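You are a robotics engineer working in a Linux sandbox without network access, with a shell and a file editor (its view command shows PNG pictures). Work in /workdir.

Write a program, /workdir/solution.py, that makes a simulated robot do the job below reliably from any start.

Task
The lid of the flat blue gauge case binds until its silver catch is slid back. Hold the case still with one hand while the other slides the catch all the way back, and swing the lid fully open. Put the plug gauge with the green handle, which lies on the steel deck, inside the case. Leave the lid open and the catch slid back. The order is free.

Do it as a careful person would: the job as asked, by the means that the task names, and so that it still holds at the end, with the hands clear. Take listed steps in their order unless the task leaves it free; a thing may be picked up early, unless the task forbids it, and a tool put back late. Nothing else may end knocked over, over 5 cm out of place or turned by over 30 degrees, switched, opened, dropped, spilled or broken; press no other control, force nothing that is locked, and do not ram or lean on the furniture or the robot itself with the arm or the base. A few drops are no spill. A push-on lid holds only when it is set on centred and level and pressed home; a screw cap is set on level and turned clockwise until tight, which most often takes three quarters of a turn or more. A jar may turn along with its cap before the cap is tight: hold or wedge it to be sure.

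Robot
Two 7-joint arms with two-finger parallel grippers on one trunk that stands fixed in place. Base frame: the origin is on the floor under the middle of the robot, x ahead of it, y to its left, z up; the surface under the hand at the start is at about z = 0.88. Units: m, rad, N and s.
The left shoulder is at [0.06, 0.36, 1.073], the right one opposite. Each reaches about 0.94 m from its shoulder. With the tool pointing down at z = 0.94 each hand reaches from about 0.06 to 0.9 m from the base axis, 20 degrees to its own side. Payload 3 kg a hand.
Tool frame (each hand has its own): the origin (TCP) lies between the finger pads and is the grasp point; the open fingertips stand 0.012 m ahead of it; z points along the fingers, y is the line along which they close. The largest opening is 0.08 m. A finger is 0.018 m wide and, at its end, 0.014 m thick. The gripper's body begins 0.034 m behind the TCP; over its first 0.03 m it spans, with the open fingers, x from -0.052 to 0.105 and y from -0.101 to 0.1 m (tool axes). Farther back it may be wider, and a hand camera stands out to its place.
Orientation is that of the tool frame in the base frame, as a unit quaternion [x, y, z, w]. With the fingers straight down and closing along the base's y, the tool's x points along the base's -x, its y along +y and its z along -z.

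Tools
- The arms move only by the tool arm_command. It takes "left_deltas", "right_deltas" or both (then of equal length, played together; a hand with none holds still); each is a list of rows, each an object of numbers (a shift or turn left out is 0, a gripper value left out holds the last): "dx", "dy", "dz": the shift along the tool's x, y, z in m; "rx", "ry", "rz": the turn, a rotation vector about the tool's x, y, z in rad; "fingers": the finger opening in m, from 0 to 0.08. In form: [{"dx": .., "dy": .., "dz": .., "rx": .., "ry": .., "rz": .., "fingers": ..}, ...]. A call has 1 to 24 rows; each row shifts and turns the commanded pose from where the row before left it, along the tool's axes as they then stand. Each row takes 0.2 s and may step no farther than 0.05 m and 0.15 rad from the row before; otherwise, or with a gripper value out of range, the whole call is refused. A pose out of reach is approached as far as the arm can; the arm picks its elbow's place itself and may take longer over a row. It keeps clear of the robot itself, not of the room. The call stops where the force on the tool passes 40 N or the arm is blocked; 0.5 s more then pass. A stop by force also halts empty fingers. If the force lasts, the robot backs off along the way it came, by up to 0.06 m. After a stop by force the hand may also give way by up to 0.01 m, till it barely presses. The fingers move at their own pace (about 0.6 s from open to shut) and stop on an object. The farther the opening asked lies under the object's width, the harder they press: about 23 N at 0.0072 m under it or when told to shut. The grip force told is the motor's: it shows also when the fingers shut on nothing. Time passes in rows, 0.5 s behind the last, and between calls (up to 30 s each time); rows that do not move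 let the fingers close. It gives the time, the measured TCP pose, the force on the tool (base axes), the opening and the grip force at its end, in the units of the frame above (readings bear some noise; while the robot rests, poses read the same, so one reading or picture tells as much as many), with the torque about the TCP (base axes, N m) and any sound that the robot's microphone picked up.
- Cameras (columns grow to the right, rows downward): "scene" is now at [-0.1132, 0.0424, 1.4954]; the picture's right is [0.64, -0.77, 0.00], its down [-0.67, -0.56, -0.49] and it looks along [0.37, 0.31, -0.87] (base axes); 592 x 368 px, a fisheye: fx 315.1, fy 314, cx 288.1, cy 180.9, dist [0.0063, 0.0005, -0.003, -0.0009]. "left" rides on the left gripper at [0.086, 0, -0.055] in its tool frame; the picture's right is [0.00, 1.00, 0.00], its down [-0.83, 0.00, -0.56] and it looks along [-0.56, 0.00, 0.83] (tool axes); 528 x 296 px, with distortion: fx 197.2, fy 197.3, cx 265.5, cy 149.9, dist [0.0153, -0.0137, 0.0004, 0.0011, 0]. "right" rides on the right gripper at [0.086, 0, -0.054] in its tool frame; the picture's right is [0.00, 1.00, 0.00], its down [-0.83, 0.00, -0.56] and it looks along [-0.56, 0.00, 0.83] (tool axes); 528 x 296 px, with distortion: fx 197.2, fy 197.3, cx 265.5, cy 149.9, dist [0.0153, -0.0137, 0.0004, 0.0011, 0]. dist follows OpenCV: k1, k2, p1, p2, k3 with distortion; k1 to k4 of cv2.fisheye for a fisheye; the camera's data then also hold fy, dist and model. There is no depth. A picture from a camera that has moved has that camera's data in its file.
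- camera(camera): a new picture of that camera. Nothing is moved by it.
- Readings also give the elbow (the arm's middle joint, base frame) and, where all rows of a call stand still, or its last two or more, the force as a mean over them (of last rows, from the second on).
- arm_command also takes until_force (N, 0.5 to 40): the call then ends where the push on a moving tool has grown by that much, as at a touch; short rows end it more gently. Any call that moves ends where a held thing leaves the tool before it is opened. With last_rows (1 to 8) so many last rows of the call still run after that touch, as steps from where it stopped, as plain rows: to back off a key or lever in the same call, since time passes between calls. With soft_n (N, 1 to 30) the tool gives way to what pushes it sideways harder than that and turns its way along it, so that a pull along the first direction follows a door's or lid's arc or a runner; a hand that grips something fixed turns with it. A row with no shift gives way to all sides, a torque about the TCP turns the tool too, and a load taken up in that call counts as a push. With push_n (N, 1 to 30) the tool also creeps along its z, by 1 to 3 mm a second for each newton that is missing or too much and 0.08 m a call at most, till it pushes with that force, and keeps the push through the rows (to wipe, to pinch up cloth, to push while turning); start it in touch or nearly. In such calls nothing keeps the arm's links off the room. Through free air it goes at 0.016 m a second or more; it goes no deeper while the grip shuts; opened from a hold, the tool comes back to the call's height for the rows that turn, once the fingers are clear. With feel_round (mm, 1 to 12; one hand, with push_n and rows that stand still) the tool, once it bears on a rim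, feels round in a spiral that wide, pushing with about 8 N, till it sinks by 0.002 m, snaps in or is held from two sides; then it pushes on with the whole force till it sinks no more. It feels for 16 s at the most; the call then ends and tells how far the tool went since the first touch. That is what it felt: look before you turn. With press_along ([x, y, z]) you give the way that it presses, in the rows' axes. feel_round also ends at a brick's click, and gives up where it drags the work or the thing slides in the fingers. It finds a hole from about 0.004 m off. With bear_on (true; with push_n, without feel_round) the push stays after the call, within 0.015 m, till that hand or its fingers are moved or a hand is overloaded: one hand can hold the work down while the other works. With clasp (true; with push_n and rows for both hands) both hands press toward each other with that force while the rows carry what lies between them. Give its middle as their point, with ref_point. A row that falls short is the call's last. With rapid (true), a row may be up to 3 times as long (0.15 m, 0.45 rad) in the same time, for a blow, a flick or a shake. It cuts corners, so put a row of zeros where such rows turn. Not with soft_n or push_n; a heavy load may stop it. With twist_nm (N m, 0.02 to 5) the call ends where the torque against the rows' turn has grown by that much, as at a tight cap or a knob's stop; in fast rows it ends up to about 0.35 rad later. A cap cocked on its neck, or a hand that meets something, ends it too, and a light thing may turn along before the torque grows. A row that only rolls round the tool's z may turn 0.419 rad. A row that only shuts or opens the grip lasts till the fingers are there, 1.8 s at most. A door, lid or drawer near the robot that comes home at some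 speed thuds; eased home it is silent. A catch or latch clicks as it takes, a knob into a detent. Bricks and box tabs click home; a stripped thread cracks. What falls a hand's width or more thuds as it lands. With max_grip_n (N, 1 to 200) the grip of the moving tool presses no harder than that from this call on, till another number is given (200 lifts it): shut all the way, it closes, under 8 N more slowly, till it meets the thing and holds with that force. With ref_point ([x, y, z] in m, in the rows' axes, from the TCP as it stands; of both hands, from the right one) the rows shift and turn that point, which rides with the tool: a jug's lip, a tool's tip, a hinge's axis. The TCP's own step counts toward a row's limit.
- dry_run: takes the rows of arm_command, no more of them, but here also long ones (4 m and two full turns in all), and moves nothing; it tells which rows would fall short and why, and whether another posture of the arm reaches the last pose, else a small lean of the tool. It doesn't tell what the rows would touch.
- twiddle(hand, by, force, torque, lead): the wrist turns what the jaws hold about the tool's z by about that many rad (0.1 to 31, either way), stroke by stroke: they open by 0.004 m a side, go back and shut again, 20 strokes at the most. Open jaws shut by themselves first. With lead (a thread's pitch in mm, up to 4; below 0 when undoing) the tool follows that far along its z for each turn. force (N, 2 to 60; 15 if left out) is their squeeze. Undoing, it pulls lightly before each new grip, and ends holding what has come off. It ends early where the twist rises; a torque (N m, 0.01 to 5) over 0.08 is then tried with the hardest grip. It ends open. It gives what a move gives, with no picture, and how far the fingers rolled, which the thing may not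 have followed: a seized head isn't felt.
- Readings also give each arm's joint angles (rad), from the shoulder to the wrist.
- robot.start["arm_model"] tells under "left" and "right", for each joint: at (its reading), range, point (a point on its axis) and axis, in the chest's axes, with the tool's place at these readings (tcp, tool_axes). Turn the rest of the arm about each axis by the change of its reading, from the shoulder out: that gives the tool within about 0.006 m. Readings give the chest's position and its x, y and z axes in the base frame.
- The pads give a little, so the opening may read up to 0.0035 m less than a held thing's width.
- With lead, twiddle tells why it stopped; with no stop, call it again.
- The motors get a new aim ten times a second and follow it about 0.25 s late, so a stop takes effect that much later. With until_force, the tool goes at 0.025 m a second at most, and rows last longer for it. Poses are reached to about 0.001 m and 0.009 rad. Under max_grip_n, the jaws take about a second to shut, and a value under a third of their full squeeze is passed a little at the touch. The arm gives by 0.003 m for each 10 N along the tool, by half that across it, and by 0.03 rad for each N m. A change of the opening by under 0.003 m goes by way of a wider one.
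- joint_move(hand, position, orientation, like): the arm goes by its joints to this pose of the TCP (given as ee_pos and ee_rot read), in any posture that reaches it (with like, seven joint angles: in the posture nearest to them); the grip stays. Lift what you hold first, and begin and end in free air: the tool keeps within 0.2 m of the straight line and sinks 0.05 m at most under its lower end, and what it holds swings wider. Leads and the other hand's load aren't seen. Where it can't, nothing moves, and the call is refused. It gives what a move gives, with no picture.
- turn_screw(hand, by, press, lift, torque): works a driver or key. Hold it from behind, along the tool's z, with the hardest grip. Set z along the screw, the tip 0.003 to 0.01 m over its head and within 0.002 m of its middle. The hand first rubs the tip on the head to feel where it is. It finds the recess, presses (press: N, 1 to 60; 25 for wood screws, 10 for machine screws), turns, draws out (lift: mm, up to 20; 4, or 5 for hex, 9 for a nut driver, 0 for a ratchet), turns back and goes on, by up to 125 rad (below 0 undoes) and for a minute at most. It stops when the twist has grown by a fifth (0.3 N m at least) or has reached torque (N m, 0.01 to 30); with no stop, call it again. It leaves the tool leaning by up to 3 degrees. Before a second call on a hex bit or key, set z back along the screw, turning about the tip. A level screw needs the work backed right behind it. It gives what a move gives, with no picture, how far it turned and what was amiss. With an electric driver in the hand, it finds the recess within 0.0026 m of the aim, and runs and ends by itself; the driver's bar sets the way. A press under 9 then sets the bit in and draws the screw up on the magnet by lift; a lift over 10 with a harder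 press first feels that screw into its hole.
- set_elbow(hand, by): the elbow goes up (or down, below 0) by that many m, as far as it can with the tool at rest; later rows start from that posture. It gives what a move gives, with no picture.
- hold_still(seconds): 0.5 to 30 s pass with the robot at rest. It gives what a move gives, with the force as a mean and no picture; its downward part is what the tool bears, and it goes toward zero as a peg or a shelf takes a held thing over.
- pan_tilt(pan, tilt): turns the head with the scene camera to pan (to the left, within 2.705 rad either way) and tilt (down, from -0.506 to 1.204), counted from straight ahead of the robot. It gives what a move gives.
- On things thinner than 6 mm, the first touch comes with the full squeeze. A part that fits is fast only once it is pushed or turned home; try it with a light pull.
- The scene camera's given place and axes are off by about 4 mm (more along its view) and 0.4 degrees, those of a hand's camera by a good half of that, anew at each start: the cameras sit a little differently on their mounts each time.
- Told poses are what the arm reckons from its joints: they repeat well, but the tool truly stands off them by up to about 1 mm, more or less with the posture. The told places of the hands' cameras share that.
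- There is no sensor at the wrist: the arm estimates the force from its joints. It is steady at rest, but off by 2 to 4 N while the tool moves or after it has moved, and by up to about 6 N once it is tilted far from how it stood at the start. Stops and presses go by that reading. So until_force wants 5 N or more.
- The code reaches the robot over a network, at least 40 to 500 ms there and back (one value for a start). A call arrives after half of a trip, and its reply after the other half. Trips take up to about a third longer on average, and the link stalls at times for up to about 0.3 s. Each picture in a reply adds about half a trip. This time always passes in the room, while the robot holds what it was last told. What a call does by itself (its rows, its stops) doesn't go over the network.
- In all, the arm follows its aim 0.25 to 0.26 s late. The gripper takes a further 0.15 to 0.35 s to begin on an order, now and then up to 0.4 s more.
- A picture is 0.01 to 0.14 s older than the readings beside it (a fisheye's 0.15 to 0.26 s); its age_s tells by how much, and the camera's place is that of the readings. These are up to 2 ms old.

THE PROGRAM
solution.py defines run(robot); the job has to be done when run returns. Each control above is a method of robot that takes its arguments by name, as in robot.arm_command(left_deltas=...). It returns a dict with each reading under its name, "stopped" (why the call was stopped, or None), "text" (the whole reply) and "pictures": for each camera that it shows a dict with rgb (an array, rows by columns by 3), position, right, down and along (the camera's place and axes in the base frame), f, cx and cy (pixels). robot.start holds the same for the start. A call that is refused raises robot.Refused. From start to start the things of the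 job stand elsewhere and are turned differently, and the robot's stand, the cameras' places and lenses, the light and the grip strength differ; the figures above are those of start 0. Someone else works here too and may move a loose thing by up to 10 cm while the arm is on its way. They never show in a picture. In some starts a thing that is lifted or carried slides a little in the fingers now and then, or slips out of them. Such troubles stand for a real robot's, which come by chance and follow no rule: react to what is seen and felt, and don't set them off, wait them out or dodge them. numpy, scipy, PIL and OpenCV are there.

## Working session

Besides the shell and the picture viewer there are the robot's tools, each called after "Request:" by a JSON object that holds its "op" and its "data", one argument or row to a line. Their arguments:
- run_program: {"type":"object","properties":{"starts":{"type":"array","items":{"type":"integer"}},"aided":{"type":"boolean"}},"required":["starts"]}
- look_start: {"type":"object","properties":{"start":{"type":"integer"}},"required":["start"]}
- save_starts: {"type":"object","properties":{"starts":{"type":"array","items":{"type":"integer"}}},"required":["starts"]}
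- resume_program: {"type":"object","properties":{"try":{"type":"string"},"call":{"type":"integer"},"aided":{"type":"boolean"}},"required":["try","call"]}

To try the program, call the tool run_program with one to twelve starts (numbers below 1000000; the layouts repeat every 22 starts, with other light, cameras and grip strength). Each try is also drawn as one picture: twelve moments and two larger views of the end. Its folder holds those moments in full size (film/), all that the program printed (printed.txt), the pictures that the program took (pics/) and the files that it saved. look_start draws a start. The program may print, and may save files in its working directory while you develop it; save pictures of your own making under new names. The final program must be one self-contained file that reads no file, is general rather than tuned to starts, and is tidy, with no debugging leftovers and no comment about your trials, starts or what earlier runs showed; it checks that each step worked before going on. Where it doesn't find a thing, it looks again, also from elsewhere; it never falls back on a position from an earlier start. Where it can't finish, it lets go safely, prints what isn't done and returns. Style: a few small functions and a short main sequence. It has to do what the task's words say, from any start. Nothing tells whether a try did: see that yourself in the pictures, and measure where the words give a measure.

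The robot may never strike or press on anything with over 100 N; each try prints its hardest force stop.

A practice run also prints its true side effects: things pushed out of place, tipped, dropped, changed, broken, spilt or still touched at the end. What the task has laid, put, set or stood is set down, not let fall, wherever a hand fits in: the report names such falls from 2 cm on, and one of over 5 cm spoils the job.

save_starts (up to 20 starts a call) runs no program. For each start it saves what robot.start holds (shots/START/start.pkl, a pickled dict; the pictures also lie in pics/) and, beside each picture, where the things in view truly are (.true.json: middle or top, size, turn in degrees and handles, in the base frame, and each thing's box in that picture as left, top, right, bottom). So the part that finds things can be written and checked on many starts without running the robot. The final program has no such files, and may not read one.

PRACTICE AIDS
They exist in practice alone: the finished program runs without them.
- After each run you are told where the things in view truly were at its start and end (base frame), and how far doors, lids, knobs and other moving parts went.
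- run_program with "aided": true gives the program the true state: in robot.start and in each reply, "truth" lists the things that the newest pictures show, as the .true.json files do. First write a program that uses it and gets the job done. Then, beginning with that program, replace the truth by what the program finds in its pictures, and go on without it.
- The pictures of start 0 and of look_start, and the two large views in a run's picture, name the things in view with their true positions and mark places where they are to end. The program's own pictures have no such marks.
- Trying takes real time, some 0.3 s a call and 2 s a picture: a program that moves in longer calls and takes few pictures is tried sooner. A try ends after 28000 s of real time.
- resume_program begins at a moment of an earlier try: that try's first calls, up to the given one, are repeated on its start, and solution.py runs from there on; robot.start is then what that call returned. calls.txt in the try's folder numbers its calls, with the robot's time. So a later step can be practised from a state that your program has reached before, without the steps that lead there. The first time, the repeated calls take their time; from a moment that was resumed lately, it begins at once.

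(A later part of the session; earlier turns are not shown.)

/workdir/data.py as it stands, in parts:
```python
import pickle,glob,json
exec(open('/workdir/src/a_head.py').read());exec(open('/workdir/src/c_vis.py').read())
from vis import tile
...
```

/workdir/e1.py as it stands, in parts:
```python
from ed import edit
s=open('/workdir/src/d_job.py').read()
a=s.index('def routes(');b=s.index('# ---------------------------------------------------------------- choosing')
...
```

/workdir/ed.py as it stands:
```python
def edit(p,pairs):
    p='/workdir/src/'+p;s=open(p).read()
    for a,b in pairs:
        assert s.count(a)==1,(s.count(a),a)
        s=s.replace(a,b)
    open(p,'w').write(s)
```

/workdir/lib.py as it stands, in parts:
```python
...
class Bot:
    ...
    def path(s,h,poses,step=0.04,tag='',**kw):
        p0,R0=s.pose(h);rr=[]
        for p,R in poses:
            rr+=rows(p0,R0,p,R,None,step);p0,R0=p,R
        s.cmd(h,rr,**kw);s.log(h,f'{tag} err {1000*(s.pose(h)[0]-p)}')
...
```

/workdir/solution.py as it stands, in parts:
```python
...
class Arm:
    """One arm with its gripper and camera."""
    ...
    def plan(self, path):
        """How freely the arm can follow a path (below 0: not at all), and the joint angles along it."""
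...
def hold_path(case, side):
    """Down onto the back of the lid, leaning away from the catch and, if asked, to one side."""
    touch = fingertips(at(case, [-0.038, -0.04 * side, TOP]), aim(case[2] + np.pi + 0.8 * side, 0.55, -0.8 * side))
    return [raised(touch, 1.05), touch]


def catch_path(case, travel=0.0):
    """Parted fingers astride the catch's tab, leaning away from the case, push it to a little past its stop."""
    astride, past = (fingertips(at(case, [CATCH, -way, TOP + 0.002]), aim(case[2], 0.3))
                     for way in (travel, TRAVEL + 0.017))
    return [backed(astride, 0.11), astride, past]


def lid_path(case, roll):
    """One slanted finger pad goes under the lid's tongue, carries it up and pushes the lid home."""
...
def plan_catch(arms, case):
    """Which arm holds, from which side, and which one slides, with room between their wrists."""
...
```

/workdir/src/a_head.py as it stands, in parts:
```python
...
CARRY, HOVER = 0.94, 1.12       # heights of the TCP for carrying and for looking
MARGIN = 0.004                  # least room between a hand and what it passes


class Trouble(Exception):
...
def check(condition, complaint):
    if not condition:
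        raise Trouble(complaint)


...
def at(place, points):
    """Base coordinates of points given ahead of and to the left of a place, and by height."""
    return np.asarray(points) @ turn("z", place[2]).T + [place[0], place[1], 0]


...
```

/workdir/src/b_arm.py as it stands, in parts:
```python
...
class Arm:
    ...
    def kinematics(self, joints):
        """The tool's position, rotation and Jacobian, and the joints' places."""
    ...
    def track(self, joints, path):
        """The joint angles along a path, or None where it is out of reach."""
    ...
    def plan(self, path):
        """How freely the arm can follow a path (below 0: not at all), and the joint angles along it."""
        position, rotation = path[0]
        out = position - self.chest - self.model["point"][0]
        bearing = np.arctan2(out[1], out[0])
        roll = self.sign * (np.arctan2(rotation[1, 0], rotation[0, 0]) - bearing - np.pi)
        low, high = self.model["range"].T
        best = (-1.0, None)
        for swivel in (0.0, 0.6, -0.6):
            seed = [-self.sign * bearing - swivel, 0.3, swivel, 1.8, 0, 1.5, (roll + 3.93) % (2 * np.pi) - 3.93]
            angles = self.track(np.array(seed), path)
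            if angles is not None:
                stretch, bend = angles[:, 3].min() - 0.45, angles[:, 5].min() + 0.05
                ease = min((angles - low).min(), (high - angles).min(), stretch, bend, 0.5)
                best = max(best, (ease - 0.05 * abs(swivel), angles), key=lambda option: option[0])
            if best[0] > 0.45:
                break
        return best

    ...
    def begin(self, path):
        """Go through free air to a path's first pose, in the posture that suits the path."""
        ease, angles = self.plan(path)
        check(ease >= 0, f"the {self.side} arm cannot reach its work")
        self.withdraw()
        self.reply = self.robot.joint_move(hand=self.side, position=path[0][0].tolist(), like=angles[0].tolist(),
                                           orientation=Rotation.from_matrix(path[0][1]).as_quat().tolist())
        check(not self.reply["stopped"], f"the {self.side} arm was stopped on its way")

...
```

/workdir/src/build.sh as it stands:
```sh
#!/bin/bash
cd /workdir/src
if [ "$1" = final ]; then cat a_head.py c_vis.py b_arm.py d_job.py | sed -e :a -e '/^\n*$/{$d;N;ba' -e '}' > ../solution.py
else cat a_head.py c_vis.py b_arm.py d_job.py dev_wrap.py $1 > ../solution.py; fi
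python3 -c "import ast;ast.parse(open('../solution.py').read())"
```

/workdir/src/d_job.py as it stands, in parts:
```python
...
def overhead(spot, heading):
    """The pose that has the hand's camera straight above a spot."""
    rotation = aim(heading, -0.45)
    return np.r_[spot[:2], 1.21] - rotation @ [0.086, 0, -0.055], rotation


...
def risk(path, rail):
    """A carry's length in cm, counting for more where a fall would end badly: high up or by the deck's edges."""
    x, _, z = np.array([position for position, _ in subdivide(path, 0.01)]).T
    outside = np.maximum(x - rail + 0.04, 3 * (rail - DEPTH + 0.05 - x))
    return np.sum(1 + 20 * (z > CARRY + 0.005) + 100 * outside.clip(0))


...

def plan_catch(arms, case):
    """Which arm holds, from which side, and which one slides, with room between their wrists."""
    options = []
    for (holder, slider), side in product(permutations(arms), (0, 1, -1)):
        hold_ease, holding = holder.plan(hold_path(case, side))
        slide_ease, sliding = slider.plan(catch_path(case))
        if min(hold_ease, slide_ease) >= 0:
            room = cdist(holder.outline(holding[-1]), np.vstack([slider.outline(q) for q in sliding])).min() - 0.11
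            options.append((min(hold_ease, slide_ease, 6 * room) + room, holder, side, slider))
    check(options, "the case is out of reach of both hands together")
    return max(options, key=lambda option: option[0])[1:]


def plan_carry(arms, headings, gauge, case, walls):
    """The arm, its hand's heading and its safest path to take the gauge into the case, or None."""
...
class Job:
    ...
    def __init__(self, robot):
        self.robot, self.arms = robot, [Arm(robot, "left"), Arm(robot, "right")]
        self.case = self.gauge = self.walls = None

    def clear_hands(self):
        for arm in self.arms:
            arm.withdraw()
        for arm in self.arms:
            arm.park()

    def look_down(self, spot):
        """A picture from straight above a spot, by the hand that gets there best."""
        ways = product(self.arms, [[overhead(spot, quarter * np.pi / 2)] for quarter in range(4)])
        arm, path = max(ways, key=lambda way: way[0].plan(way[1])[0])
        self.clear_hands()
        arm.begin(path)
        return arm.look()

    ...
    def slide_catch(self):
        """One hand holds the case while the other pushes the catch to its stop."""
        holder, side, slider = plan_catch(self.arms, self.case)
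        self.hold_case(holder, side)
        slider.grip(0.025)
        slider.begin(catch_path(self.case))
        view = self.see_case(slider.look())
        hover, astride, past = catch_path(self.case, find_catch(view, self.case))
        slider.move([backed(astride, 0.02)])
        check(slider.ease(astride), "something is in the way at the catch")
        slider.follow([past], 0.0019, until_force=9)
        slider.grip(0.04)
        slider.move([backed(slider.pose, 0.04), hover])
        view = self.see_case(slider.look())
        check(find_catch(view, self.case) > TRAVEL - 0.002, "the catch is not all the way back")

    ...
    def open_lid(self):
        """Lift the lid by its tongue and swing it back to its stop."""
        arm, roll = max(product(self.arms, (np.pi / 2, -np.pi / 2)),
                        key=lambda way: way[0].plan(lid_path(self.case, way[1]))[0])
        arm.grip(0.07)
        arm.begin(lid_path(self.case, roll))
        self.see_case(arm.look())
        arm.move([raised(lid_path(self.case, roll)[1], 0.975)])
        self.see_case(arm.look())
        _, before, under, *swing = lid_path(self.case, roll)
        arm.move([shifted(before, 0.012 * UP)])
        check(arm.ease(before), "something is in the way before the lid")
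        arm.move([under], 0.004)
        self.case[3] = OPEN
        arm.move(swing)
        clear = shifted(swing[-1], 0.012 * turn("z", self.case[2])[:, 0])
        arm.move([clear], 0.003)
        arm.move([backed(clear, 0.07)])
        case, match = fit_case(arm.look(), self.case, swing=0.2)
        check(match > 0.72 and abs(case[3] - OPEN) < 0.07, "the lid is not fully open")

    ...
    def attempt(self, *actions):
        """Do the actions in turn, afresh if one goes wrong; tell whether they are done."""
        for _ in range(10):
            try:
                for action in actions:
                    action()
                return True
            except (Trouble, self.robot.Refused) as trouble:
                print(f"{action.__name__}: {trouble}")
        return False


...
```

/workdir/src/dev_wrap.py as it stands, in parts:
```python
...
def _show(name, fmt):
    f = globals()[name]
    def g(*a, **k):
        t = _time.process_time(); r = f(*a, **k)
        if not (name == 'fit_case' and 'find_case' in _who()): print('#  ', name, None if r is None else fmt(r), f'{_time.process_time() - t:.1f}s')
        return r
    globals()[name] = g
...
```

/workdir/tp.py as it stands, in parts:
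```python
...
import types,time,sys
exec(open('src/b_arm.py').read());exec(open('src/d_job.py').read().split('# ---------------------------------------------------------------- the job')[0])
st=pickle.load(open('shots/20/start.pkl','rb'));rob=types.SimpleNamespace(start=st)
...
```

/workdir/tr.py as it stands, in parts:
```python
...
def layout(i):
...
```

```bash
cd /workdir; cp -r src old/src5; cp solution.py old/solution_027.py; nproc; cat > tq2.py <<'EOF'
import pickle, numpy as np, sys, importlib.util, json, collections
from itertools import *
from multiprocessing import Pool
import os
spec=importlib.util.spec_from_file_location('S',sys.argv[1]); S=importlib.util.module_from_spec(spec); spec.loader.exec_module(S)
spec=importlib.util.spec_from_file_location('O','old/solution_027.py'); O=importlib.util.module_from_spec(spec); spec.loader.exec_module(O)
class R: pass
def truth(s):
    for p in ('scene','left','right'):
        for t in json.load(open(f'shots/{s}/pics/000_{p}.true.json'))['things']:
            if t['name']=='blue gauge case': return np.array([*t['centre'][:2],np.radians(t['yaw']),0])
def best(opts): return max(opts,key=lambda o:o[0])[1]
def one(s):
    rng=np.random.default_rng(s)
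    r=R(); r.start=pickle.load(open(f'shots/{s}/start.pkl','rb'))
    arms=[S.Arm(r,'left'),S.Arm(r,'right')]; oa={a.side:O.Arm(r,a.side) for a in arms}
    case=truth(s)
    if case is None: case=truth(s+22)
    c=collections.Counter(); l=collections.Counter()
    for k in range(20):
        est=case+np.r_[rng.normal(0,0.008,2),rng.normal(0,0.02),0]
        p=S.plan_catch(arms,est)
        h,side,sl=best(p) if isinstance(p,list) else p
        c[(h.side,side,sl.side)]+=1
        arm,roll=max(product(arms,(np.pi/2,-np.pi/2)),key=lambda w:w[0].plan(S.lid_path(est,w[1]))[0])
        l[(arm.side,roll)]+=1
    def st(a,path):
        e,q=oa[a].plan(path)
        return f"{e:.2f}"+("" if q is None else f"[{q[:,3].min():.2f}]")
    return f"{s:2d} {case[0]:.3f} {case[1]:+.3f} {np.degrees(case[2]):5.0f} | "+"; ".join(f"{h[0]}{side:+d} x{n} h{st(h,S.hold_path(case,side))} s{st(sl,S.catch_path(case))}" for (h,side,sl),n in c.most_common())+" || lid "+"; ".join(f"{a[0]}{ro:+.0f} x{n} {st(a,S.lid_path(case,ro))}" for (a,ro),n in l.most_common())
with Pool(os.cpu_count()) as p:
    for line in p.imap(one,range(22)): print(line,flush=True)
EOF
OMP_NUM_THREADS=1 python tq2.py old/solution_027.py
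```

```text
2
 0 0.465 +0.109  -106 | l+0 x20 h0.50[2.40] s0.41[2.35] || lid l+2 x20 0.50[2.08]
 1 0.522 -0.135     8 | l-1 x17 h0.17[2.22] s0.50[1.54]; r+0 x3 h0.14[2.62] s-1.00 || lid r-2 x20 0.50[1.49]
 2 0.495 -0.184  -165 | l+1 x20 h0.50[1.70] s0.13[2.84] || lid l-2 x20 0.50[1.45]
 3 0.460 -0.063   101 | r+1 x20 h0.50[1.95] s0.47[2.36] || lid r+2 x20 0.50[1.93]
 4 0.547 -0.090   143 | r-1 x20 h0.50[2.21] s0.39[2.28] || lid r+2 x20 0.50[2.08]
 5 0.488 -0.029   113 | r+0 x20 h0.50[2.19] s0.41[2.43] || lid r+2 x20 0.50[1.88]
 6 0.543 -0.186   121 | r+0 x20 h0.50[2.03] s0.49[1.98] || lid r+2 x20 0.50[2.24]
 7 0.595 -0.098  -179 | l+1 x20 h0.50[1.24] s0.43[2.35] || lid l-2 x20 0.50[1.38]
 8 0.433 +0.200  -129 | l+0 x20 h0.50[2.34] s0.42[2.20] || lid l+2 x20 0.36[2.55]
 9 0.460 -0.189   114 | r+0 x20 h0.50[2.37] s0.46[2.14] || lid r+2 x17 0.50[2.39]; r-2 x3 0.50[2.39]
10 0.475 -0.029    35 | r+1 x19 h0.47[2.53] s0.50[1.80]; r-1 x1 h0.50[2.47] s0.50[1.80] || lid l+2 x20 0.50[1.80]
11 0.518 -0.030   108 | r+1 x18 h0.50[1.59] s0.47[2.31]; r+0 x2 h0.50[2.14] s0.47[2.31] || lid r+2 x20 0.50[1.75]
12 0.436 -0.380   135 | r-1 x20 h0.42[2.51] s0.50[1.53] || lid r-2 x20 0.02[2.60]
13 0.461 -0.099    -2 | l+0 x20 h0.44[2.22] s0.50[1.79] || lid l+2 x19 0.50[1.16]; r-2 x1 0.50[1.75]
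14 0.446 -0.189    84 | r+1 x20 h0.50[2.25] s0.50[1.98] || lid r+2 x9 0.50[2.15]; l+2 x8 0.50[1.58]; l-2 x2 0.50[1.58]; r-2 x1 0.50[2.15]
15 0.515 -0.317  -154 | l+1 x20 h0.50[1.33] s0.11[2.84] || lid r-2 x20 0.16[2.39]
16 0.479 -0.051    23 | r+1 x20 h0.37[2.60] s0.50[1.59] || lid l+2 x20 0.50[1.59]
17 0.455 -0.123  -158 | l+0 x19 h0.50[1.49] s0.11[2.85]; l+1 x1 h0.50[2.06] s0.11[2.85] || lid l-2 x11 0.50[1.80]; l+2 x9 0.49[1.80]
18 0.451 -0.104    83 | r+1 x20 h0.50[2.21] s0.50[2.16] || lid l+2 x20 0.50[1.87]
19 0.415 -0.223    -4 | l-1 x14 h0.16[2.21] s0.50[2.12]; l+0 x6 h0.47[1.91] s0.50[2.12] || lid r-2 x20 0.43[2.08]
20 0.444 -0.129   178 | l+1 x20 h0.50[1.79] s0.18[2.75] || lid l-2 x20 0.50[1.79]
21 0.535 -0.328    82 | r+0 x19 h0.50[2.37] s0.50[1.06]; r+1 x1 h0.50[1.91] s0.50[1.06] || lid r+2 x20 0.50[2.14]
```

```bash
cd /workdir; cat > tq3.py <<'EOF'
import pickle, numpy as np, sys, importlib.util, json
from itertools import *
spec=importlib.util.spec_from_file_location('S',sys.argv[1]); S=importlib.util.module_from_spec(spec); spec.loader.exec_module(S)
np.set_printoptions(precision=2,suppress=True,linewidth=200)
class R: pass
for s,case in ((12,[0.436,-0.38,135]),(15,[0.515,-0.317,-154])):
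    r=R(); r.start=pickle.load(open(f'shots/{s}/start.pkl','rb'))
    arms=[S.Arm(r,'left'),S.Arm(r,'right')]
    print(arms[1].model['range'].T)
    case=np.r_[case[:2],np.radians(case[2]),0]
    for arm,roll in product(arms,(np.pi/2,-np.pi/2)):
        e,q=arm.plan(S.lid_path(case,roll))
        print(s,arm.side,round(roll,1),round(e,3),None if q is None else (q.min(0),q.max(0)))
    rng=np.random.default_rng(0)
    es=[]
    for k in range(30):
        est=case+np.r_[rng.normal(0,0.008,2),rng.normal(0,0.02),0]
        es.append(max(arm.plan(S.lid_path(est,roll))[0] for arm,roll in product(arms,(np.pi/2,-np.pi/2))))
    print(np.sort(es))
EOF
OMP_NUM_THREADS=1 python tq3.py old/solution_027.py; ls runs | grep -E "start(12|34|56|100)$"; grep -n "open_lid" runs/026_start56/log.txt runs/025_start34/log.txt | cut -c1-200; cat src/dev_wrap.py | head -70
```

```text
[[-2.86 -1.73 -2.86  0.1  -2.86 -0.58 -3.65]
 [ 2.86  1.73  2.86  3.04  2.86  3.12  2.08]]
12 left 1.6 -1.0 None
12 left -1.6 -1.0 None
12 right 1.6 0.016 (array([ 0.49, -0.87, -0.71,  2.6 , -1.33,  0.62, -0.17]), array([ 0.59, -0.43, -0.35,  2.99, -0.94,  1.02,  0.4 ]))
12 right -1.6 0.016 (array([ 0.49, -0.87, -0.71,  2.6 , -1.33,  0.62, -3.31]), array([ 0.59, -0.43, -0.35,  2.99, -0.94,  1.02, -2.74]))
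[-0.04 -0.03 -0.03 -0.02 -0.02 -0.02 -0.02 -0.02 -0.01 -0.01 -0.01 -0.    0.    0.01  0.01  0.01  0.01  0.02  0.03  0.03  0.03  0.03  0.03  0.03  0.04  0.04  0.05  0.06  0.06  0.07]
[[-2.86 -1.73 -2.86  0.1  -2.86 -0.58 -3.65]
 [ 2.86  1.73  2.86  3.04  2.86  3.12  2.08]]
15 left 1.6 -1.0 None
15 left -1.6 -1.0 None
15 right 1.6 0.159 (array([-0.47, -0.64,  0.39,  2.39,  0.6 ,  0.2 , -3.32]), array([-0.21, -0.06,  0.66,  2.85,  1.55,  0.58, -2.36]))
15 right -1.6 0.159 (array([-0.47, -0.64,  0.39,  2.39,  0.6 ,  0.2 , -0.18]), array([-0.21, -0.06,  0.66,  2.85,  1.55,  0.58,  0.78]))
[0.1  0.11 0.13 0.13 0.13 0.13 0.13 0.13 0.14 0.14 0.14 0.15 0.15 0.16 0.16 0.16 0.16 0.17 0.17 0.17 0.17 0.18 0.18 0.19 0.19 0.19 0.2  0.2  0.2  0.21]
018_start12
022_start12
023_start12
025_start34
026_start56
027_start100
runs/026_start56/log.txt:51:31 58.3 arm_c r open_lid/grip [0.3403, -0.5504, 1.2203] F [0.3, 1.6, -1.8] w 0.0704 0.2 
runs/026_start56/log.txt:52:32 63.2 joint r open_lid/begin [0.4049, -0.3515, 1.0504] F [1.3, -0.9, -0.4] w 0.0704 0.0 
runs/026_start56/log.txt:53:33 PIC 7 right open_lid case [0.439, -0.382, 0.894] 134.0 0 catch 0.022 lid -0.0 green [0.39, -0.002, 0.887] 13.0 0
runs/026_start56/log.txt:55:34 64.7 arm_c r open_lid/move [0.3993, -0.3483, 0.9746] F [3.1, 0.6, -1.3] w 0.0704 0.1 
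runs/026_start56/log.txt:56:35 PIC 8 right open_lid case [0.439, -0.382, 0.894] 134.0 0 catch 0.022 lid -0.0 green [0.39, -0.002, 0.887] 13.0 0
runs/026_start56/log.txt:58:36 65.9 arm_c r open_lid/move [0.4009, -0.3478, 0.9444] F [1.8, 0.4, 0.1] w 0.0704 0.0 
runs/026_start56/log.txt:59:37 67.5 arm_c r open_lid/ease [0.4009, -0.3479, 0.9315] F [1.3, 0.5, -0.6] w 0.0704 0.0 
runs/026_start56/log.txt:60:38 69.0 arm_c r open_lid/move [0.4116, -0.3596, 0.9319] F [0.0, 1.5, -0.5] w 0.0706 0.5 
runs/026_start56/log.txt:61:39 73.2 arm_c r open_lid/move [0.5244, -0.4733, 1.0432] F [1.7, 0.4, -1.9] w 0.0704 0.0 
runs/026_start56/log.txt:62:40 74.6 arm_c r open_lid/move [0.5162, -0.4657, 1.0412] F [0.8, -0.5, 0.2] w 0.0704 0.0 
runs/026_start56/log.txt:63:41 75.7 arm_c r open_lid/move [0.4896, -0.4383, 1.1007] F [2.3, 2.3, -0.2] w 0.0704 0.1 
runs/026_start56/log.txt:64:42 PIC 9 right open_lid case [0.445, -0.389, 0.894] 135.0 0 catch 0.022 lid 104.6 green [0.39, -0.002, 0.887] 13.0 0
runs/025_start34/log.txt:51:31 64.0 arm_c r open_lid/grip [0.3397, -0.5498, 1.2198] F [1.2, 0.9, 0.3] w 0.0698 0.1 
runs/025_start34/log.txt:52:32 69.1 joint r open_lid/begin [0.3957, -0.34, 1.05] F [0.0, 0.3, -1.0] w 0.0698 0.2 
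runs/025_start34/log.txt:53:33 PIC 7 right open_lid case [0.439, -0.382, 0.894] 134.0 0 catch 0.022 lid -0.0 green [0.39, -0.002, 0.887] 13.0 0
runs/025_start34/log.txt:55:34 71.0 arm_c r open_lid/move [0.4006, -0.3462, 0.9752] F [-1.1, -0.1, -0.8] w 0.0698 0.1 
runs/025_start34/log.txt:56:35 PIC 8 right open_lid case [0.439, -0.382, 0.894] 134.0 0 catch 0.022 lid -0.0 green [0.39, -0.002, 0.887] 13.0 0
runs/025_start34/log.txt:58:36 72.6 arm_c r open_lid/move [0.4014, -0.3464, 0.944] F [1.2, 1.7, 0.1] w 0.0698 0.1 
runs/025_start34/log.txt:59:37 74.2 arm_c r open_lid/ease [0.4015, -0.3457, 0.9322] F [0.2, 0.9, -0.7] w 0.0698 0.0 
runs/025_start34/log.txt:60:38 76.1 arm_c r open_lid/move [0.4117, -0.3567, 0.9323] F [0.2, 3.3, -1.6] w 0.0698 0.0 
runs/025_start34/log.txt:61:39 80.5 arm_c r open_lid/move [0.5247, -0.4716, 1.0414] F [0.4, 2.4, 1.1] w 0.0698 0.0 
runs/025_start34/log.txt:62:40 82.1 arm_c r open_lid/move [0.5158, -0.4635, 1.0423] F [1.8, 1.2, -0.1] w 0.0698 0.2 
runs/025_start34/log.txt:63:41 83.3 arm_c r open_lid/move [0.4904, -0.4374, 1.1003] F [2.0, 1.8, -0.8] w 0.0698 0.0 
runs/025_start34/log.txt:64:42 PIC 9 right open_lid case [0.446, -0.388, 0.894] 134.0 0 catch 0.022 lid 104.6 green [0.39, -0.002, 0.887] 13.0 0
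# ---- development wrapper
import pickle as _pickle, sys as _sys, traceback as _tb, time as _time
_run = run
_VIEWS = []
TR = {}
def _who():
    return [x.name for x in _tb.extract_stack()[:-2] if x.filename.endswith('solution.py') and x.name not in ('run', 'command', '<genexpr>', 'attempt', 'follow', 'look')]
class _Spy:
    def __init__(s, robot):
        s._r = robot; s.start = robot.start; s.Refused = robot.Refused; s.n = 0; s.t = 0
        s._truth(robot.start)
    def _truth(s, r):
        for t in r.get('truth', []): TR[t['name']] = t
    def __getattr__(s, name):
        f = getattr(s._r, name)
        def call(**kw):
            s.n += 1
            who = _who()
            try: r = f(**kw)
            except s._r.Refused as e:
                print(s.n, name, 'REFUSED', e); raise
            s._truth(r)
            if name == 'camera':
                T = {t['name']: t for t in r.get('truth', [])}
                _VIEWS.append(dict(r['pictures'][kw['camera']], cam=kw['camera'], truth=dict(TR), seen=list(T), who=who, n=s.n))
                c, k, l, g, d = (T.get(x) for x in ('blue gauge case', 'gauge case catch', 'gauge case lid', 'green plug gauge', 'red plug gauge'))
                print(s.n, 'PIC', len(_VIEWS) - 1, kw['camera'], '/'.join(who), *(['case', c['centre'], c['yaw'], c['tilt']] if c else []), *(['catch', k['now']] if k else []), *(['lid', l['now']] if l else []), *(['green', g['centre'], g['yaw'] + 90, g['tilt']] if g else []))
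            else:
                h = kw.get('hand') or ('left' if 'left_deltas' in kw else 'right')
                extra = [l[-60:] for l in r['text'].split('\n') if 'heard' in l or 'reach' in l]
                print(s.n, r['time_s'], name[:5], h[0], '/'.join(who), r[h + '_ee_pos'], 'F', r[h + '_force'], 'w', r[h + '_gripper_width'], r[h + '_grasp_force'], ('STOP ' + r['stopped'][:90]) if r['stopped'] else '', *extra)
            return r
        return call
def _show(name, fmt):
    f = globals()[name]
    def g(*a, **k):
        t = _time.process_time(); r = f(*a, **k)
        if not (name == 'fit_case' and 'find_case' in _who()): print('#  ', name, None if r is None else fmt(r), f'{_time.process_time() - t:.1f}s')
        return r
    globals()[name] = g
_pl = lambda c: [round(float(x), 4) for x in c[:2]] + [round(float(x), 1) for x in (np.degrees(c[2:]) + 180) % 360 - 180]
_show('find_case', _pl); _show('fit_case', lambda r: (_pl(r[0]), round(float(r[1]), 2)))
_show('find_gauge', lambda g: _pl(np.r_[at(g, [0.0125, 0, 0])[:2], g[2]]))
for _n in ('find_catch', 'find_rail', 'find_panel'): _show(_n, lambda x: round(float(x), 4))
_show('plan_catch', lambda r: (r[0].side, r[1])); _show('plan_pull', lambda r: (r[0].side, r[1][-1][1][:, 0].round(2).tolist(), r[1][-2][0].round(3).tolist(), (r[1][-1][0] - r[1][-2][0]).round(3).tolist()))
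_show('plan_carry', lambda r: (r[0].side, round(float(np.degrees(r[1]))), [p.round(3).tolist() for p, _ in r[2][2:-1]]))
def run(robot):
    out = _sys.stdout
    _sys.stdout = open('log.txt', 'w', buffering=1)
    try: _run(_Spy(robot))
    finally:
        _pickle.dump(_VIEWS, open('views.pkl', 'wb'))
        _sys.stdout = out
        print(''.join(l for l in open('log.txt') if l[0] not in '0123456789#' or ('STOP' in l and 'as much as' not in l) or 'heard' in l or 'REFUSED' in l or 'plan_pull' in l)[:2500])
```

```bash
cd /workdir; cat > tq4.py <<'EOF'
import pickle, numpy as np, sys, importlib.util, json
from itertools import *
spec=importlib.util.spec_from_file_location('S',sys.argv[1]); S=importlib.util.module_from_spec(spec); spec.loader.exec_module(S)
np.set_printoptions(precision=2,suppress=True,linewidth=200)
class R: pass
def sweep(self,path):
    position, rotation = path[0]
    out = position - self.chest - self.model["point"][0]
    bearing = np.arctan2(out[1], out[0])
    roll = self.sign * (np.arctan2(rotation[1, 0], rotation[0, 0]) - bearing - np.pi)
    low, high = self.model["range"].T
    for swivel in (-1.8,-1.2,-0.6,0,0.6,1.2,1.8):
        seed = [-self.sign * bearing - swivel, 0.3, swivel, 1.8, 0, 1.5, (roll + 3.93) % (2 * np.pi) - 3.93]
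        a=self.track(np.array(seed),path)
        if a is None: print('  ',swivel,None); continue
        m=np.minimum(a-low,high-a).min(0)
        print('  ',swivel,'margins',m,'q0',a[0],'elbow',self.kinematics(a[2])[3][3])
for s,case in ((12,[0.436,-0.38,135]),(15,[0.515,-0.317,-154])):
    r=R(); r.start=pickle.load(open(f'shots/{s}/start.pkl','rb'))
    arms=[S.Arm(r,'left'),S.Arm(r,'right')]
    case=np.r_[case[:2],np.radians(case[2]),0]
    print(s,'lid'); sweep(arms[1],S.lid_path(case,-np.pi/2))
    print(s,'catch'); sweep(arms[s==15],S.catch_path(case))
EOF
OMP_NUM_THREADS=1 python tq4.py old/solution_027.py
```

```text
12 lid
   -1.8 margins [ 0.19  0.64  0.54 -0.05  2.35  0.78 -0.58] q0 [ 2.68  1.09 -2.32  2.97  0.41  0.73 -4.05] elbow [-0.1  -0.2   1.31]
   -1.2 margins [1.89 0.72 1.8  0.06 1.37 1.5  0.47] q0 [ 0.93 -1.01 -0.62  2.88 -1.14  1.27 -2.96] elbow [-0.01 -0.55  1.33]
   -0.6 margins [2.27 0.85 2.15 0.05 1.53 1.2  0.34] q0 [ 0.59 -0.87 -0.35  2.91 -0.94  1.02 -3.1 ] elbow [-0.04 -0.46  1.37]
   0 margins [ 2.52  0.88  2.44 -0.02  1.98  0.86  0.1 ] q0 [ 0.06 -0.85  0.16  2.97 -0.51  0.75 -3.41] elbow [-0.07 -0.33  1.37]
   0.6 margins [ 1.94  0.72  1.85 -0.07  2.65  0.75 -0.39] q0 [-0.36 -1.01  0.68  2.98  0.19  0.69 -3.9 ] elbow [-0.09 -0.22  1.33]
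   1.2 margins [ 1.58  0.44  1.42  0.02  1.77  0.97 -0.96] q0 [-0.64 -1.29  1.02  2.94  0.76  0.87 -4.3 ] elbow [-0.11 -0.13  1.24]
   1.8 margins [0.15 0.86 0.04 0.04 1.55 1.17 0.32] q0 [-2.59  0.86  2.82  2.92 -0.92  1.   -3.12] elbow [-0.04 -0.45  1.37]
12 catch
   -1.8 margins [0.95 0.86 1.92 1.39 2.18 1.31 2.  ] q0 [ 1.91  0.67 -0.94  1.59  0.54  0.88  0.08] elbow [0.06 0.09 1.26]
   -1.2 margins [0.98 0.89 1.97 1.4  2.23 1.3  1.97] q0 [ 1.88  0.64 -0.89  1.59  0.49  0.87  0.1 ] elbow [0.06 0.09 1.26]
   -0.6 margins [1.24 0.99 2.31 1.42 2.55 1.22 1.81] q0 [ 1.62  0.51 -0.55  1.61  0.2   0.81  0.26] elbow [0.1  0.11 1.28]
   0 margins [1.68 1.06 2.83 1.43 2.72 1.2  1.62] q0 [ 1.19  0.45 -0.03  1.61 -0.14  0.81  0.46] elbow [0.16 0.14 1.29]
   0.6 margins [2.05 1.01 2.37 1.4  2.31 1.27 1.39] q0 [ 0.76  0.5   0.49  1.6  -0.45  0.86  0.64] elbow [0.21 0.16 1.28]
   1.2 margins [2.25 0.92 2.05 1.38 2.05 1.36 1.28] q0 [ 0.52  0.6   0.81  1.58 -0.68  0.93  0.75] elbow [0.25 0.17 1.27]
   1.8 margins [2.29 0.88 1.97 1.37 1.98 1.39 1.25] q0 [ 0.47  0.64  0.89  1.57 -0.75  0.96  0.78] elbow [0.25 0.18 1.26]
15 lid
   -1.8 margins [-0.05  1.09  0.13  0.19  1.31  0.78  1.3 ] q0 [ 2.74  0.64 -2.69  2.82  0.98  0.59  0.4 ] elbow [ 0.02 -0.31  1.39]
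   -1.2 margins [1.23 0.78 1.34 0.18 1.57 0.52 0.08] q0 [ 0.86 -0.95 -1.02  2.82 -0.97  0.58  1.75] elbow [ 0.02 -0.55  1.34]
   -0.6 margins [1.54 1.02 1.7  0.07 2.5  0.45 0.75] q0 [ 0.53 -0.71 -0.65  2.89 -0.35  0.37  1.32] elbow [ 0.02 -0.47  1.38]
   0 margins [1.75 1.12 1.89 0.11 2.01 0.47 1.22] q0 [ 0.15 -0.61 -0.13  2.88  0.42  0.38  0.79] elbow [ 0.03 -0.41  1.39]
   0.6 margins [2.39 1.09 2.21 0.19 1.31 0.78 1.29] q0 [-0.39 -0.64  0.44  2.82  0.97  0.58  0.41] elbow [ 0.02 -0.31  1.39]
   1.2 margins [1.57 0.9  1.42 0.22 1.21 1.03 1.6 ] q0 [-0.8  -0.82  0.79  2.79  1.25  0.86  0.24] elbow [ 0.02 -0.21  1.36]
   1.8 margins [0.35 0.98 0.5  0.09 2.28 0.46 0.59] q0 [-2.51  0.75  2.37  2.87 -0.55  0.4   1.46] elbow [ 0.02 -0.48  1.37]
15 catch
   -1.8 margins [0.22 0.94 0.26 0.15 1.91 1.   2.53] q0 [ 2.57  0.79 -2.6   2.84  0.72  0.88 -1.02] elbow [-0.   -0.26  1.38]
   -1.2 margins [1.83 0.68 1.59 0.16 1.79 1.08 1.73] q0 [ 0.82 -1.05 -0.91  2.82 -0.84  0.96  0.12] elbow [-0.01 -0.57  1.31]
   -0.6 margins [2.21 0.92 2.08 0.09 2.43 0.85 2.18] q0 [ 0.48 -0.81 -0.59  2.87 -0.41  0.75 -0.2 ] elbow [-0.01 -0.46  1.38]
   0 margins [2.7  1.03 2.76 0.08 2.53 0.84 2.69] q0 [-0.01 -0.7  -0.04  2.88  0.18  0.7  -0.62] elbow [-0.   -0.37  1.39]
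   0.6 margins [2.33 0.96 2.16 0.14 1.95 0.98 2.56] q0 [-0.53 -0.77  0.49  2.84  0.68  0.85 -0.99] elbow [-0.   -0.27  1.38]
   1.2 margins [1.85 0.76 1.7  0.19 1.58 1.28 2.32] q0 [-0.88 -0.96  0.8   2.8   0.98  1.09 -1.2 ] elbow [ 0.01 -0.17  1.33]
   1.8 margins [0.3  0.87 0.41 0.1  2.27 0.88 2.06] q0 [-2.57  0.86  2.45  2.86 -0.54  0.79 -0.1 ] elbow [-0.01 -0.49  1.37]
```

```bash
cd /workdir; cat ed.py; python - <<'EOF'
from ed import edit
edit('src/b_arm.py',[
("""                stretch, bend = angles[:, 3].min() - 0.45, angles[:, 5].min() + 0.05
                ease = min((angles - low).min(), (high - angles).min(), stretch, bend, 0.5)
""","""                elbow, wrist = angles[:, 3].min() - 0.45, angles[:, 5].min() + 0.05
                spare_reach = elbow * abs(elbow)
                ease = min((angles - low).min(), (high - angles).min(), spare_reach, wrist, 0.5)
"""),
('''"""How freely the arm can follow a path (below 0: not at all), and the joint angles along it."""''',
 '''"""How freely the arm can follow a path (0: barely, -1: not at all), and the joint angles along it."""'''),
("""check(ease >= 0, f"the {self.side} arm cannot reach its work")""","""check(ease > LEAST_EASE, f"the {self.side} arm cannot reach its work")"""),
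])
edit('src/a_head.py',[
("""MARGIN = 0.004                  # least room between a hand and what it passes
""","""MARGIN = 0.004                  # least room between a hand and what it passes
LEAST_EASE = -0.1               # a reach worth trying, as places seen from afar are rough
""")])
edit('src/d_job.py',[
('''def plan_catch(arms, case):
    """Which arm holds, from which side, and which one slides, with room between their wrists."""
    options = []
''','''def rate_holds(arms, case):
    """The merit of each choice of holding arm, its side and sliding arm, by ease and by room between the wrists."""
    merits = {}
'''),
("if min(hold_ease, slide_ease) >= 0:","if min(hold_ease, slide_ease) > LEAST_EASE:"),
('''            options.append((min(hold_ease, slide_ease, 6 * room) + room, holder, side, slider))
    check(options, "the case is out of reach of both hands together")
    return max(options, key=lambda option: option[0])[1:]
''','''            merits[holder, side, slider] = min(hold_ease, slide_ease, 6 * room) + room
    check(merits, "the case is out of reach of both hands together")
    return merits
'''),
('''        self.case = self.gauge = self.walls = None

''','''        self.case = self.gauge = self.walls = None
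        self.chosen, self.failed = [], []

    def choose(self, merits):
        """The way of most merit; one that was part of a failed attempt counts for less."""
        self.chosen.append(max(merits, key=lambda way: (1 + merits[way]) * 0.9 ** self.failed.count(way)))
        return self.chosen[-1]

'''),
('''        ways = product(self.arms, [[overhead(spot, quarter * np.pi / 2)] for quarter in range(4)])
        arm, path = max(ways, key=lambda way: way[0].plan(way[1])[0])
        self.clear_hands()
        arm.begin(path)
''','''        arm, quarter = self.choose({(arm, quarter): arm.plan([overhead(spot, quarter * np.pi / 2)])[0]
                                    for arm, quarter in product(self.arms, range(4))})
        self.clear_hands()
        arm.begin([overhead(spot, quarter * np.pi / 2)])
'''),
("holder, side, slider = plan_catch(self.arms, self.case)","holder, side, slider = self.choose(rate_holds(self.arms, self.case))"),
('''        arm, roll = max(product(self.arms, (np.pi / 2, -np.pi / 2)),
                        key=lambda way: way[0].plan(lid_path(self.case, way[1]))[0])
''','''        arm, roll = self.choose({(arm, roll): arm.plan(lid_path(self.case, roll))[0]
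                                 for arm, roll in product(self.arms, (np.pi / 2, -np.pi / 2))})
'''),
('''        for _ in range(10):
            try:
''','''        for _ in range(10):
            self.chosen = []
            try:
'''),
('''                print(f"{action.__name__}: {trouble}")
''','''                print(f"{action.__name__}: {trouble}")
                self.failed += self.chosen
'''),
])
edit('src/dev_wrap.py',[("_show('plan_catch', lambda r: (r[0].side, r[1]));","_show('rate_holds', lambda r: {(k[0].side, k[1]): round(float(v), 2) for k, v in r.items()});")])
EOF
src/build.sh final; cp solution.py /tmp/new.py
sed -i 's/        p=S.plan_catch(arms,est)/        m=S.rate_holds(arms,est); p=max(m,key=m.get)/' tq2.py
OMP_NUM_THREADS=1 python tq2.py /tmp/new.py
```

```text
def edit(p,pairs):
    p='/workdir/src/'+p;s=open(p).read()
    for a,b in pairs:
        assert s.count(a)==1,(s.count(a),a)
        s=s.replace(a,b)
    open(p,'w').write(s)Traceback (most recent call last):
  File "<stdin>", line 2, in <module>
  File "/workdir/ed.py", line 2, in edit
    p='/workdir/src/'+p;s=open(p).read()
                          ~~~~^^^
FileNotFoundError: [Errno 2] No such file or directory: '/workdir/src/src/b_arm.py'
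multiprocessing.pool.RemoteTraceback: 
"""
Traceback (most recent call last):
  File "/workdir/tq2.py", line 22, in one
    m=S.rate_holds(arms,est); p=max(m,key=m.get)
      ^^^^^^^^^^^^
AttributeError: module 'S' has no attribute 'rate_holds'
"""

The above exception was the direct cause of the following exception:

Traceback (most recent call last):
  File "/workdir/tq2.py", line 32, in <module>
    for line in p.imap(one,range(22)): print(line,flush=True)
                ~~~~~~^^^^^^^^^^^^^^^
AttributeError: module 'S' has no attribute 'rate_holds'
```

```bash
cd /workdir; python - <<'EOF'
from ed import edit
edit('b_arm.py',[
("""                stretch, bend = angles[:, 3].min() - 0.45, angles[:, 5].min() + 0.05
                ease = min((angles - low).min(), (high - angles).min(), stretch, bend, 0.5)
""","""                elbow, wrist = angles[:, 3].min() - 0.45, angles[:, 5].min() + 0.05
                spare_reach = elbow * abs(elbow)
                ease = min((angles - low).min(), (high - angles).min(), spare_reach, wrist, 0.5)
"""),
('''"""How freely the arm can follow a path (below 0: not at all), and the joint angles along it."""''',
 '''"""How freely the arm can follow a path (0: barely, -1: not at all), and the joint angles along it."""'''),
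("""check(ease >= 0, f"the {self.side} arm cannot reach its work")""","""check(ease > LEAST_EASE, f"the {self.side} arm cannot reach its work")"""),
])
edit('a_head.py',[
("""MARGIN = 0.004                  # least room between a hand and what it passes
""","""MARGIN = 0.004                  # least room between a hand and what it passes
LEAST_EASE = -0.1               # a reach still worth trying, as places seen from afar are rough
""")])
edit('d_job.py',[
('''def plan_catch(arms, case):
    """Which arm holds, from which side, and which one slides, with room between their wrists."""
    options = []
''','''def rate_holds(arms, case):
    """The merit of each choice of holding arm, its side and sliding arm, by ease and by room between the wrists."""
    merits = {}
'''),
("if min(hold_ease, slide_ease) >= 0:","if min(hold_ease, slide_ease) > LEAST_EASE:"),
('''            options.append((min(hold_ease, slide_ease, 6 * room) + room, holder, side, slider))
    check(options, "the case is out of reach of both hands together")
    return max(options, key=lambda option: option[0])[1:]
''','''            merits[holder, side, slider] = min(hold_ease, slide_ease, 6 * room) + room
    check(merits, "the case is out of reach of both hands together")
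    return merits
'''),
('''        self.case = self.gauge = self.walls = None

''','''        self.case = self.gauge = self.walls = None
        self.chosen, self.failed = [], []

    def choose(self, merits):
        """The way of most merit; one that was part of a failed attempt counts for less."""
        self.chosen.append(max(merits, key=lambda way: (1 + merits[way]) * 0.9 ** self.failed.count(way)))
        return self.chosen[-1]

'''),
('''        ways = product(self.arms, [[overhead(spot, quarter * np.pi / 2)] for quarter in range(4)])
        arm, path = max(ways, key=lambda way: way[0].plan(way[1])[0])
        self.clear_hands()
        arm.begin(path)
''','''        arm, quarter = self.choose({(arm, quarter): arm.plan([overhead(spot, quarter * np.pi / 2)])[0]
                                    for arm, quarter in product(self.arms, range(4))})
        self.clear_hands()
        arm.begin([overhead(spot, quarter * np.pi / 2)])
'''),
("holder, side, slider = plan_catch(self.arms, self.case)","holder, side, slider = self.choose(rate_holds(self.arms, self.case))"),
('''        arm, roll = max(product(self.arms, (np.pi / 2, -np.pi / 2)),
                        key=lambda way: way[0].plan(lid_path(self.case, way[1]))[0])
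''','''        arm, roll = self.choose({(arm, roll): arm.plan(lid_path(self.case, roll))[0]
                                 for arm, roll in product(self.arms, (np.pi / 2, -np.pi / 2))})
'''),
('''        for _ in range(10):
            try:
''','''        for _ in range(10):
            self.chosen = []
            try:
'''),
('''                print(f"{action.__name__}: {trouble}")
''','''                print(f"{action.__name__}: {trouble}")
                self.failed += self.chosen
'''),
])
edit('dev_wrap.py',[("_show('plan_catch', lambda r: (r[0].side, r[1]));","_show('rate_holds', lambda r: {(k[0].side, k[1]): round(float(v), 2) for k, v in r.items()});")])
EOF
src/build.sh final; cp solution.py /tmp/new.py
OMP_NUM_THREADS=1 python tq2.py /tmp/new.py
```

```text
 0 0.465 +0.109  -106 | l+0 x20 h0.50[2.40] s0.41[2.35] || lid l+2 x20 0.50[2.08]
 1 0.522 -0.135     8 | l-1 x20 h0.17[2.22] s0.50[1.54] || lid r-2 x20 0.50[1.49]
 2 0.495 -0.184  -165 | l+1 x20 h0.50[1.70] s0.13[2.84] || lid l-2 x20 0.50[1.45]
 3 0.460 -0.063   101 | r+1 x20 h0.50[1.95] s0.47[2.36] || lid r+2 x20 0.50[1.93]
 4 0.547 -0.090   143 | r-1 x20 h0.50[2.21] s0.39[2.28] || lid r+2 x20 0.50[2.08]
 5 0.488 -0.029   113 | r+0 x20 h0.50[2.19] s0.41[2.43] || lid r+2 x20 0.50[1.88]
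 6 0.543 -0.186   121 | r+0 x20 h0.50[2.03] s0.49[1.98] || lid r+2 x20 0.50[2.24]
 7 0.595 -0.098  -179 | l+1 x20 h0.50[1.24] s0.43[2.35] || lid l-2 x20 0.50[1.38]
 8 0.433 +0.200  -129 | l+0 x20 h0.50[2.34] s0.42[2.20] || lid l+2 x20 0.36[2.55]
 9 0.460 -0.189   114 | r+0 x20 h0.50[2.37] s0.46[2.14] || lid r+2 x17 0.50[2.39]; r-2 x3 0.50[2.39]
10 0.475 -0.029    35 | r+1 x19 h0.47[2.53] s0.50[1.80]; r-1 x1 h0.50[2.47] s0.50[1.80] || lid l+2 x20 0.50[1.80]
11 0.518 -0.030   108 | r+1 x18 h0.50[1.59] s0.47[2.31]; r+0 x2 h0.50[2.14] s0.47[2.31] || lid r+2 x20 0.50[1.75]
12 0.436 -0.380   135 | r-1 x20 h0.42[2.51] s0.50[1.53] || lid r-2 x20 0.02[2.60]
13 0.461 -0.099    -2 | l+0 x20 h0.44[2.22] s0.50[1.79] || lid r-2 x12 0.50[1.75]; l+2 x8 0.50[1.16]
14 0.446 -0.189    84 | r+1 x20 h0.50[2.25] s0.50[1.98] || lid r+2 x9 0.50[2.15]; l+2 x8 0.50[1.58]; l-2 x2 0.50[1.58]; r-2 x1 0.50[2.15]
15 0.515 -0.317  -154 | l+1 x20 h0.50[1.33] s0.11[2.84] || lid r-2 x20 0.16[2.39]
16 0.479 -0.051    23 | r+1 x20 h0.37[2.60] s0.50[1.59] || lid l+2 x20 0.50[1.59]
17 0.455 -0.123  -158 | l+0 x19 h0.50[1.49] s0.11[2.85]; l+1 x1 h0.50[2.06] s0.11[2.85] || lid l-2 x11 0.50[1.80]; l+2 x9 0.49[1.80]
18 0.451 -0.104    83 | r+1 x20 h0.50[2.21] s0.50[2.16] || lid l+2 x20 0.50[1.87]
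19 0.415 -0.223    -4 | l-1 x14 h0.16[2.21] s0.50[2.12]; l+0 x6 h0.47[1.91] s0.50[2.12] || lid r-2 x20 0.43[2.08]
20 0.444 -0.129   178 | l+1 x20 h0.50[1.79] s0.18[2.75] || lid l-2 x20 0.50[1.79]
21 0.535 -0.328    82 | r+0 x19 h0.50[2.37] s0.50[1.06]; r+1 x1 h0.50[1.91] s0.50[1.06] || lid r+2 x20 0.50[2.14]
```

```bash
cd /workdir; cat tr.py | head -50; echo ------; cat tr6.py | head -60
```

```text
import pickle,json,sys,time
src=''.join(open('/workdir/src/'+f).read() for f in('a_head.py','c_vis.py','b_arm.py','d_job.py'));exec(src)
np.set_printoptions(precision=3,suppress=True,linewidth=170)
def layout(i):
    T={}
    for k in (i,i+22):
        for c in('scene','left','right'):
            try:
                for t in json.load(open(f'/workdir/shots/{k}/pics/000_{c}.true.json'))['things']: T.setdefault(t['name'],t)
            except FileNotFoundError: pass
    class R: start=pickle.load(open(f'/workdir/shots/{i}/start.pkl','rb'))
    c=T['blue gauge case'];g=T['green plug gauge'];e=T.get('belt emergency stop');t=T.get('empty graphite tray')
    if e or t: walls=np.array([e['centre'][0]+0.181 if e else t['centre'][0]-0.132,e['centre'][1]-0.065 if e else t['centre'][1]+0.795])
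    else: walls=np.array([find_rail(View(R.start['pictures']['scene'])),0.62])
    g=np.r_[g['centre'][:2],np.radians(g['yaw']+90)];g[:2]=at(g,[-0.0125,0,0])[:2]
    return [Arm(R,'left'),Arm(R,'right')],np.r_[c['centre'][:2],np.radians(c['yaw']),0],g,walls
if __name__=='__main__':
    for i in range(22):
        arms,c,g,w=layout(i);t=time.time()
        p=plan_carry(arms,g[2]+np.array([0,np.pi]),g,c,w)
        print(i,'case',c[:2],round(np.degrees(c[2])),'from rail',round(w[0]-c[0],3),'gauge',g[:2],round(np.degrees(g[2])),None if p is None else (p[0].side,round(risk(p[2][1:],w[0])),round(p[0].plan(p[2])[0],2),"rail",round(w[0],3),[x.round(2).tolist() for x,_ in p[2][3:-2]]),round(time.time()-t,1))
------
from tr import *
for i in (1,8):
    arms,c,g,w=layout(i)
    for d in (-0.01,0,0.01,0.02):
        g2=g+[min(d,0),0,0];w2=w-[max(d,0),0]
        arm,path=plan_pull(arms,g2,c,w2);s=path[-1][0]-path[-2][0]
        g3=g2+np.r_[s[:2],0];p=plan_carry(arms,g3[2]+np.array([0,np.pi]),g3,c,w2)
        print(i,d,arm.side,s,None if p is None else (p[0].side,round(risk(p[2][1:],w[0]))))
```

```bash
cd /workdir; cat > tq5.py <<'EOF'
from tr import *
import importlib.util, collections, os
from multiprocessing import Pool
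spec=importlib.util.spec_from_file_location('O','old/solution_027.py'); O=importlib.util.module_from_spec(spec); spec.loader.exec_module(O)
def desc(p,w):
    if p is None: return 'none'
    q=p[0].plan(p[2])
    return f"{p[0].side[0]} r{risk(p[2][1:],w[0]):.0f} e{q[0]:.2f} q4 {q[1][:,3].min():.2f} via{len(p[2])-5}{'HIGH' if max(x[2] for x,_ in p[2][1:])>1 else ''}"
def one(i):
    arms,c,g,w=layout(i)
    c[:2]=at(c,[-0.01,0,0])[:2]
    oa=[O.Arm(a.robot,a.side) for a in arms]
    hs=g[2]+np.array([0,np.pi])
    look=max(a.plan([overhead(c,q*np.pi/2)])[0] for a in arms for q in range(4))
    return f"{i:2d} look {look:.2f} old: {desc(O.plan_carry(oa,hs,g,c,w),w):40s} new: {desc(plan_carry(arms,hs,g,c,w),w)}"
with Pool(2) as p:
    for l in p.imap(one,range(22)): print(l,flush=True)
EOF
OMP_NUM_THREADS=1 python tq5.py
```

```text
 0 look 0.50 old: l r132 e0.11 q4 1.90 via2                new: l r132 e0.11 q4 1.90 via2
 1 look 0.50 old: none                                     new: none
 2 look 0.50 old: l r75 e0.50 q4 1.71 via1                 new: l r75 e0.50 q4 1.71 via1
 3 look 0.50 old: l r37 e0.50 q4 2.09 via1                 new: l r37 e0.50 q4 2.09 via1
 4 look 0.50 old: l r52 e0.50 q4 1.66 via0                 new: l r52 e0.50 q4 1.66 via0
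 5 look 0.50 old: l r97 e0.50 q4 1.69 via1                 new: l r97 e0.50 q4 1.69 via1
 6 look 0.50 old: l r40 e0.50 q4 1.19 via0                 new: l r40 e0.50 q4 1.19 via0
 7 look 0.50 old: l r36 e0.50 q4 1.58 via0                 new: l r36 e0.50 q4 1.58 via0
 8 look 0.50 old: none                                     new: none
 9 look 0.50 old: l r50 e0.38 q4 1.51 via1                 new: l r50 e0.38 q4 1.51 via1
10 look 0.50 old: l r33 e0.50 q4 2.18 via0                 new: l r33 e0.50 q4 2.18 via0
11 look 0.50 old: l r40 e0.41 q4 2.01 via0                 new: l r40 e0.41 q4 2.01 via0
12 look 0.50 old: r r74 e0.37 q4 2.18 via1                 new: r r74 e0.37 q4 2.18 via1
13 look 0.50 old: r r47 e0.50 q4 1.22 via0                 new: r r47 e0.50 q4 1.22 via0
14 look 0.50 old: l r60 e0.37 q4 1.74 via0                 new: l r60 e0.37 q4 1.74 via0
15 look 0.50 old: l r65 e0.50 q4 0.99 via1                 new: r r65 e0.36 q4 1.09 via1
16 look 0.50 old: r r37 e0.35 q4 0.83 via0                 new: l r37 e0.50 q4 2.15 via0
17 look 0.50 old: l r63 e0.50 q4 2.04 via1                 new: l r63 e0.50 q4 2.04 via1
18 look 0.50 old: l r34 e0.50 q4 2.03 via1                 new: l r34 e0.50 q4 2.03 via1
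19 look 0.50 old: r r63 e0.25 q4 1.19 via1                 new: r r63 e0.25 q4 1.19 via1
20 look 0.50 old: l r34 e0.50 q4 1.99 via0                 new: l r34 e0.50 q4 1.99 via0
21 look 0.50 old: r r48 e0.42 q4 1.91 via0                 new: r r48 e0.42 q4 1.91 via0
```

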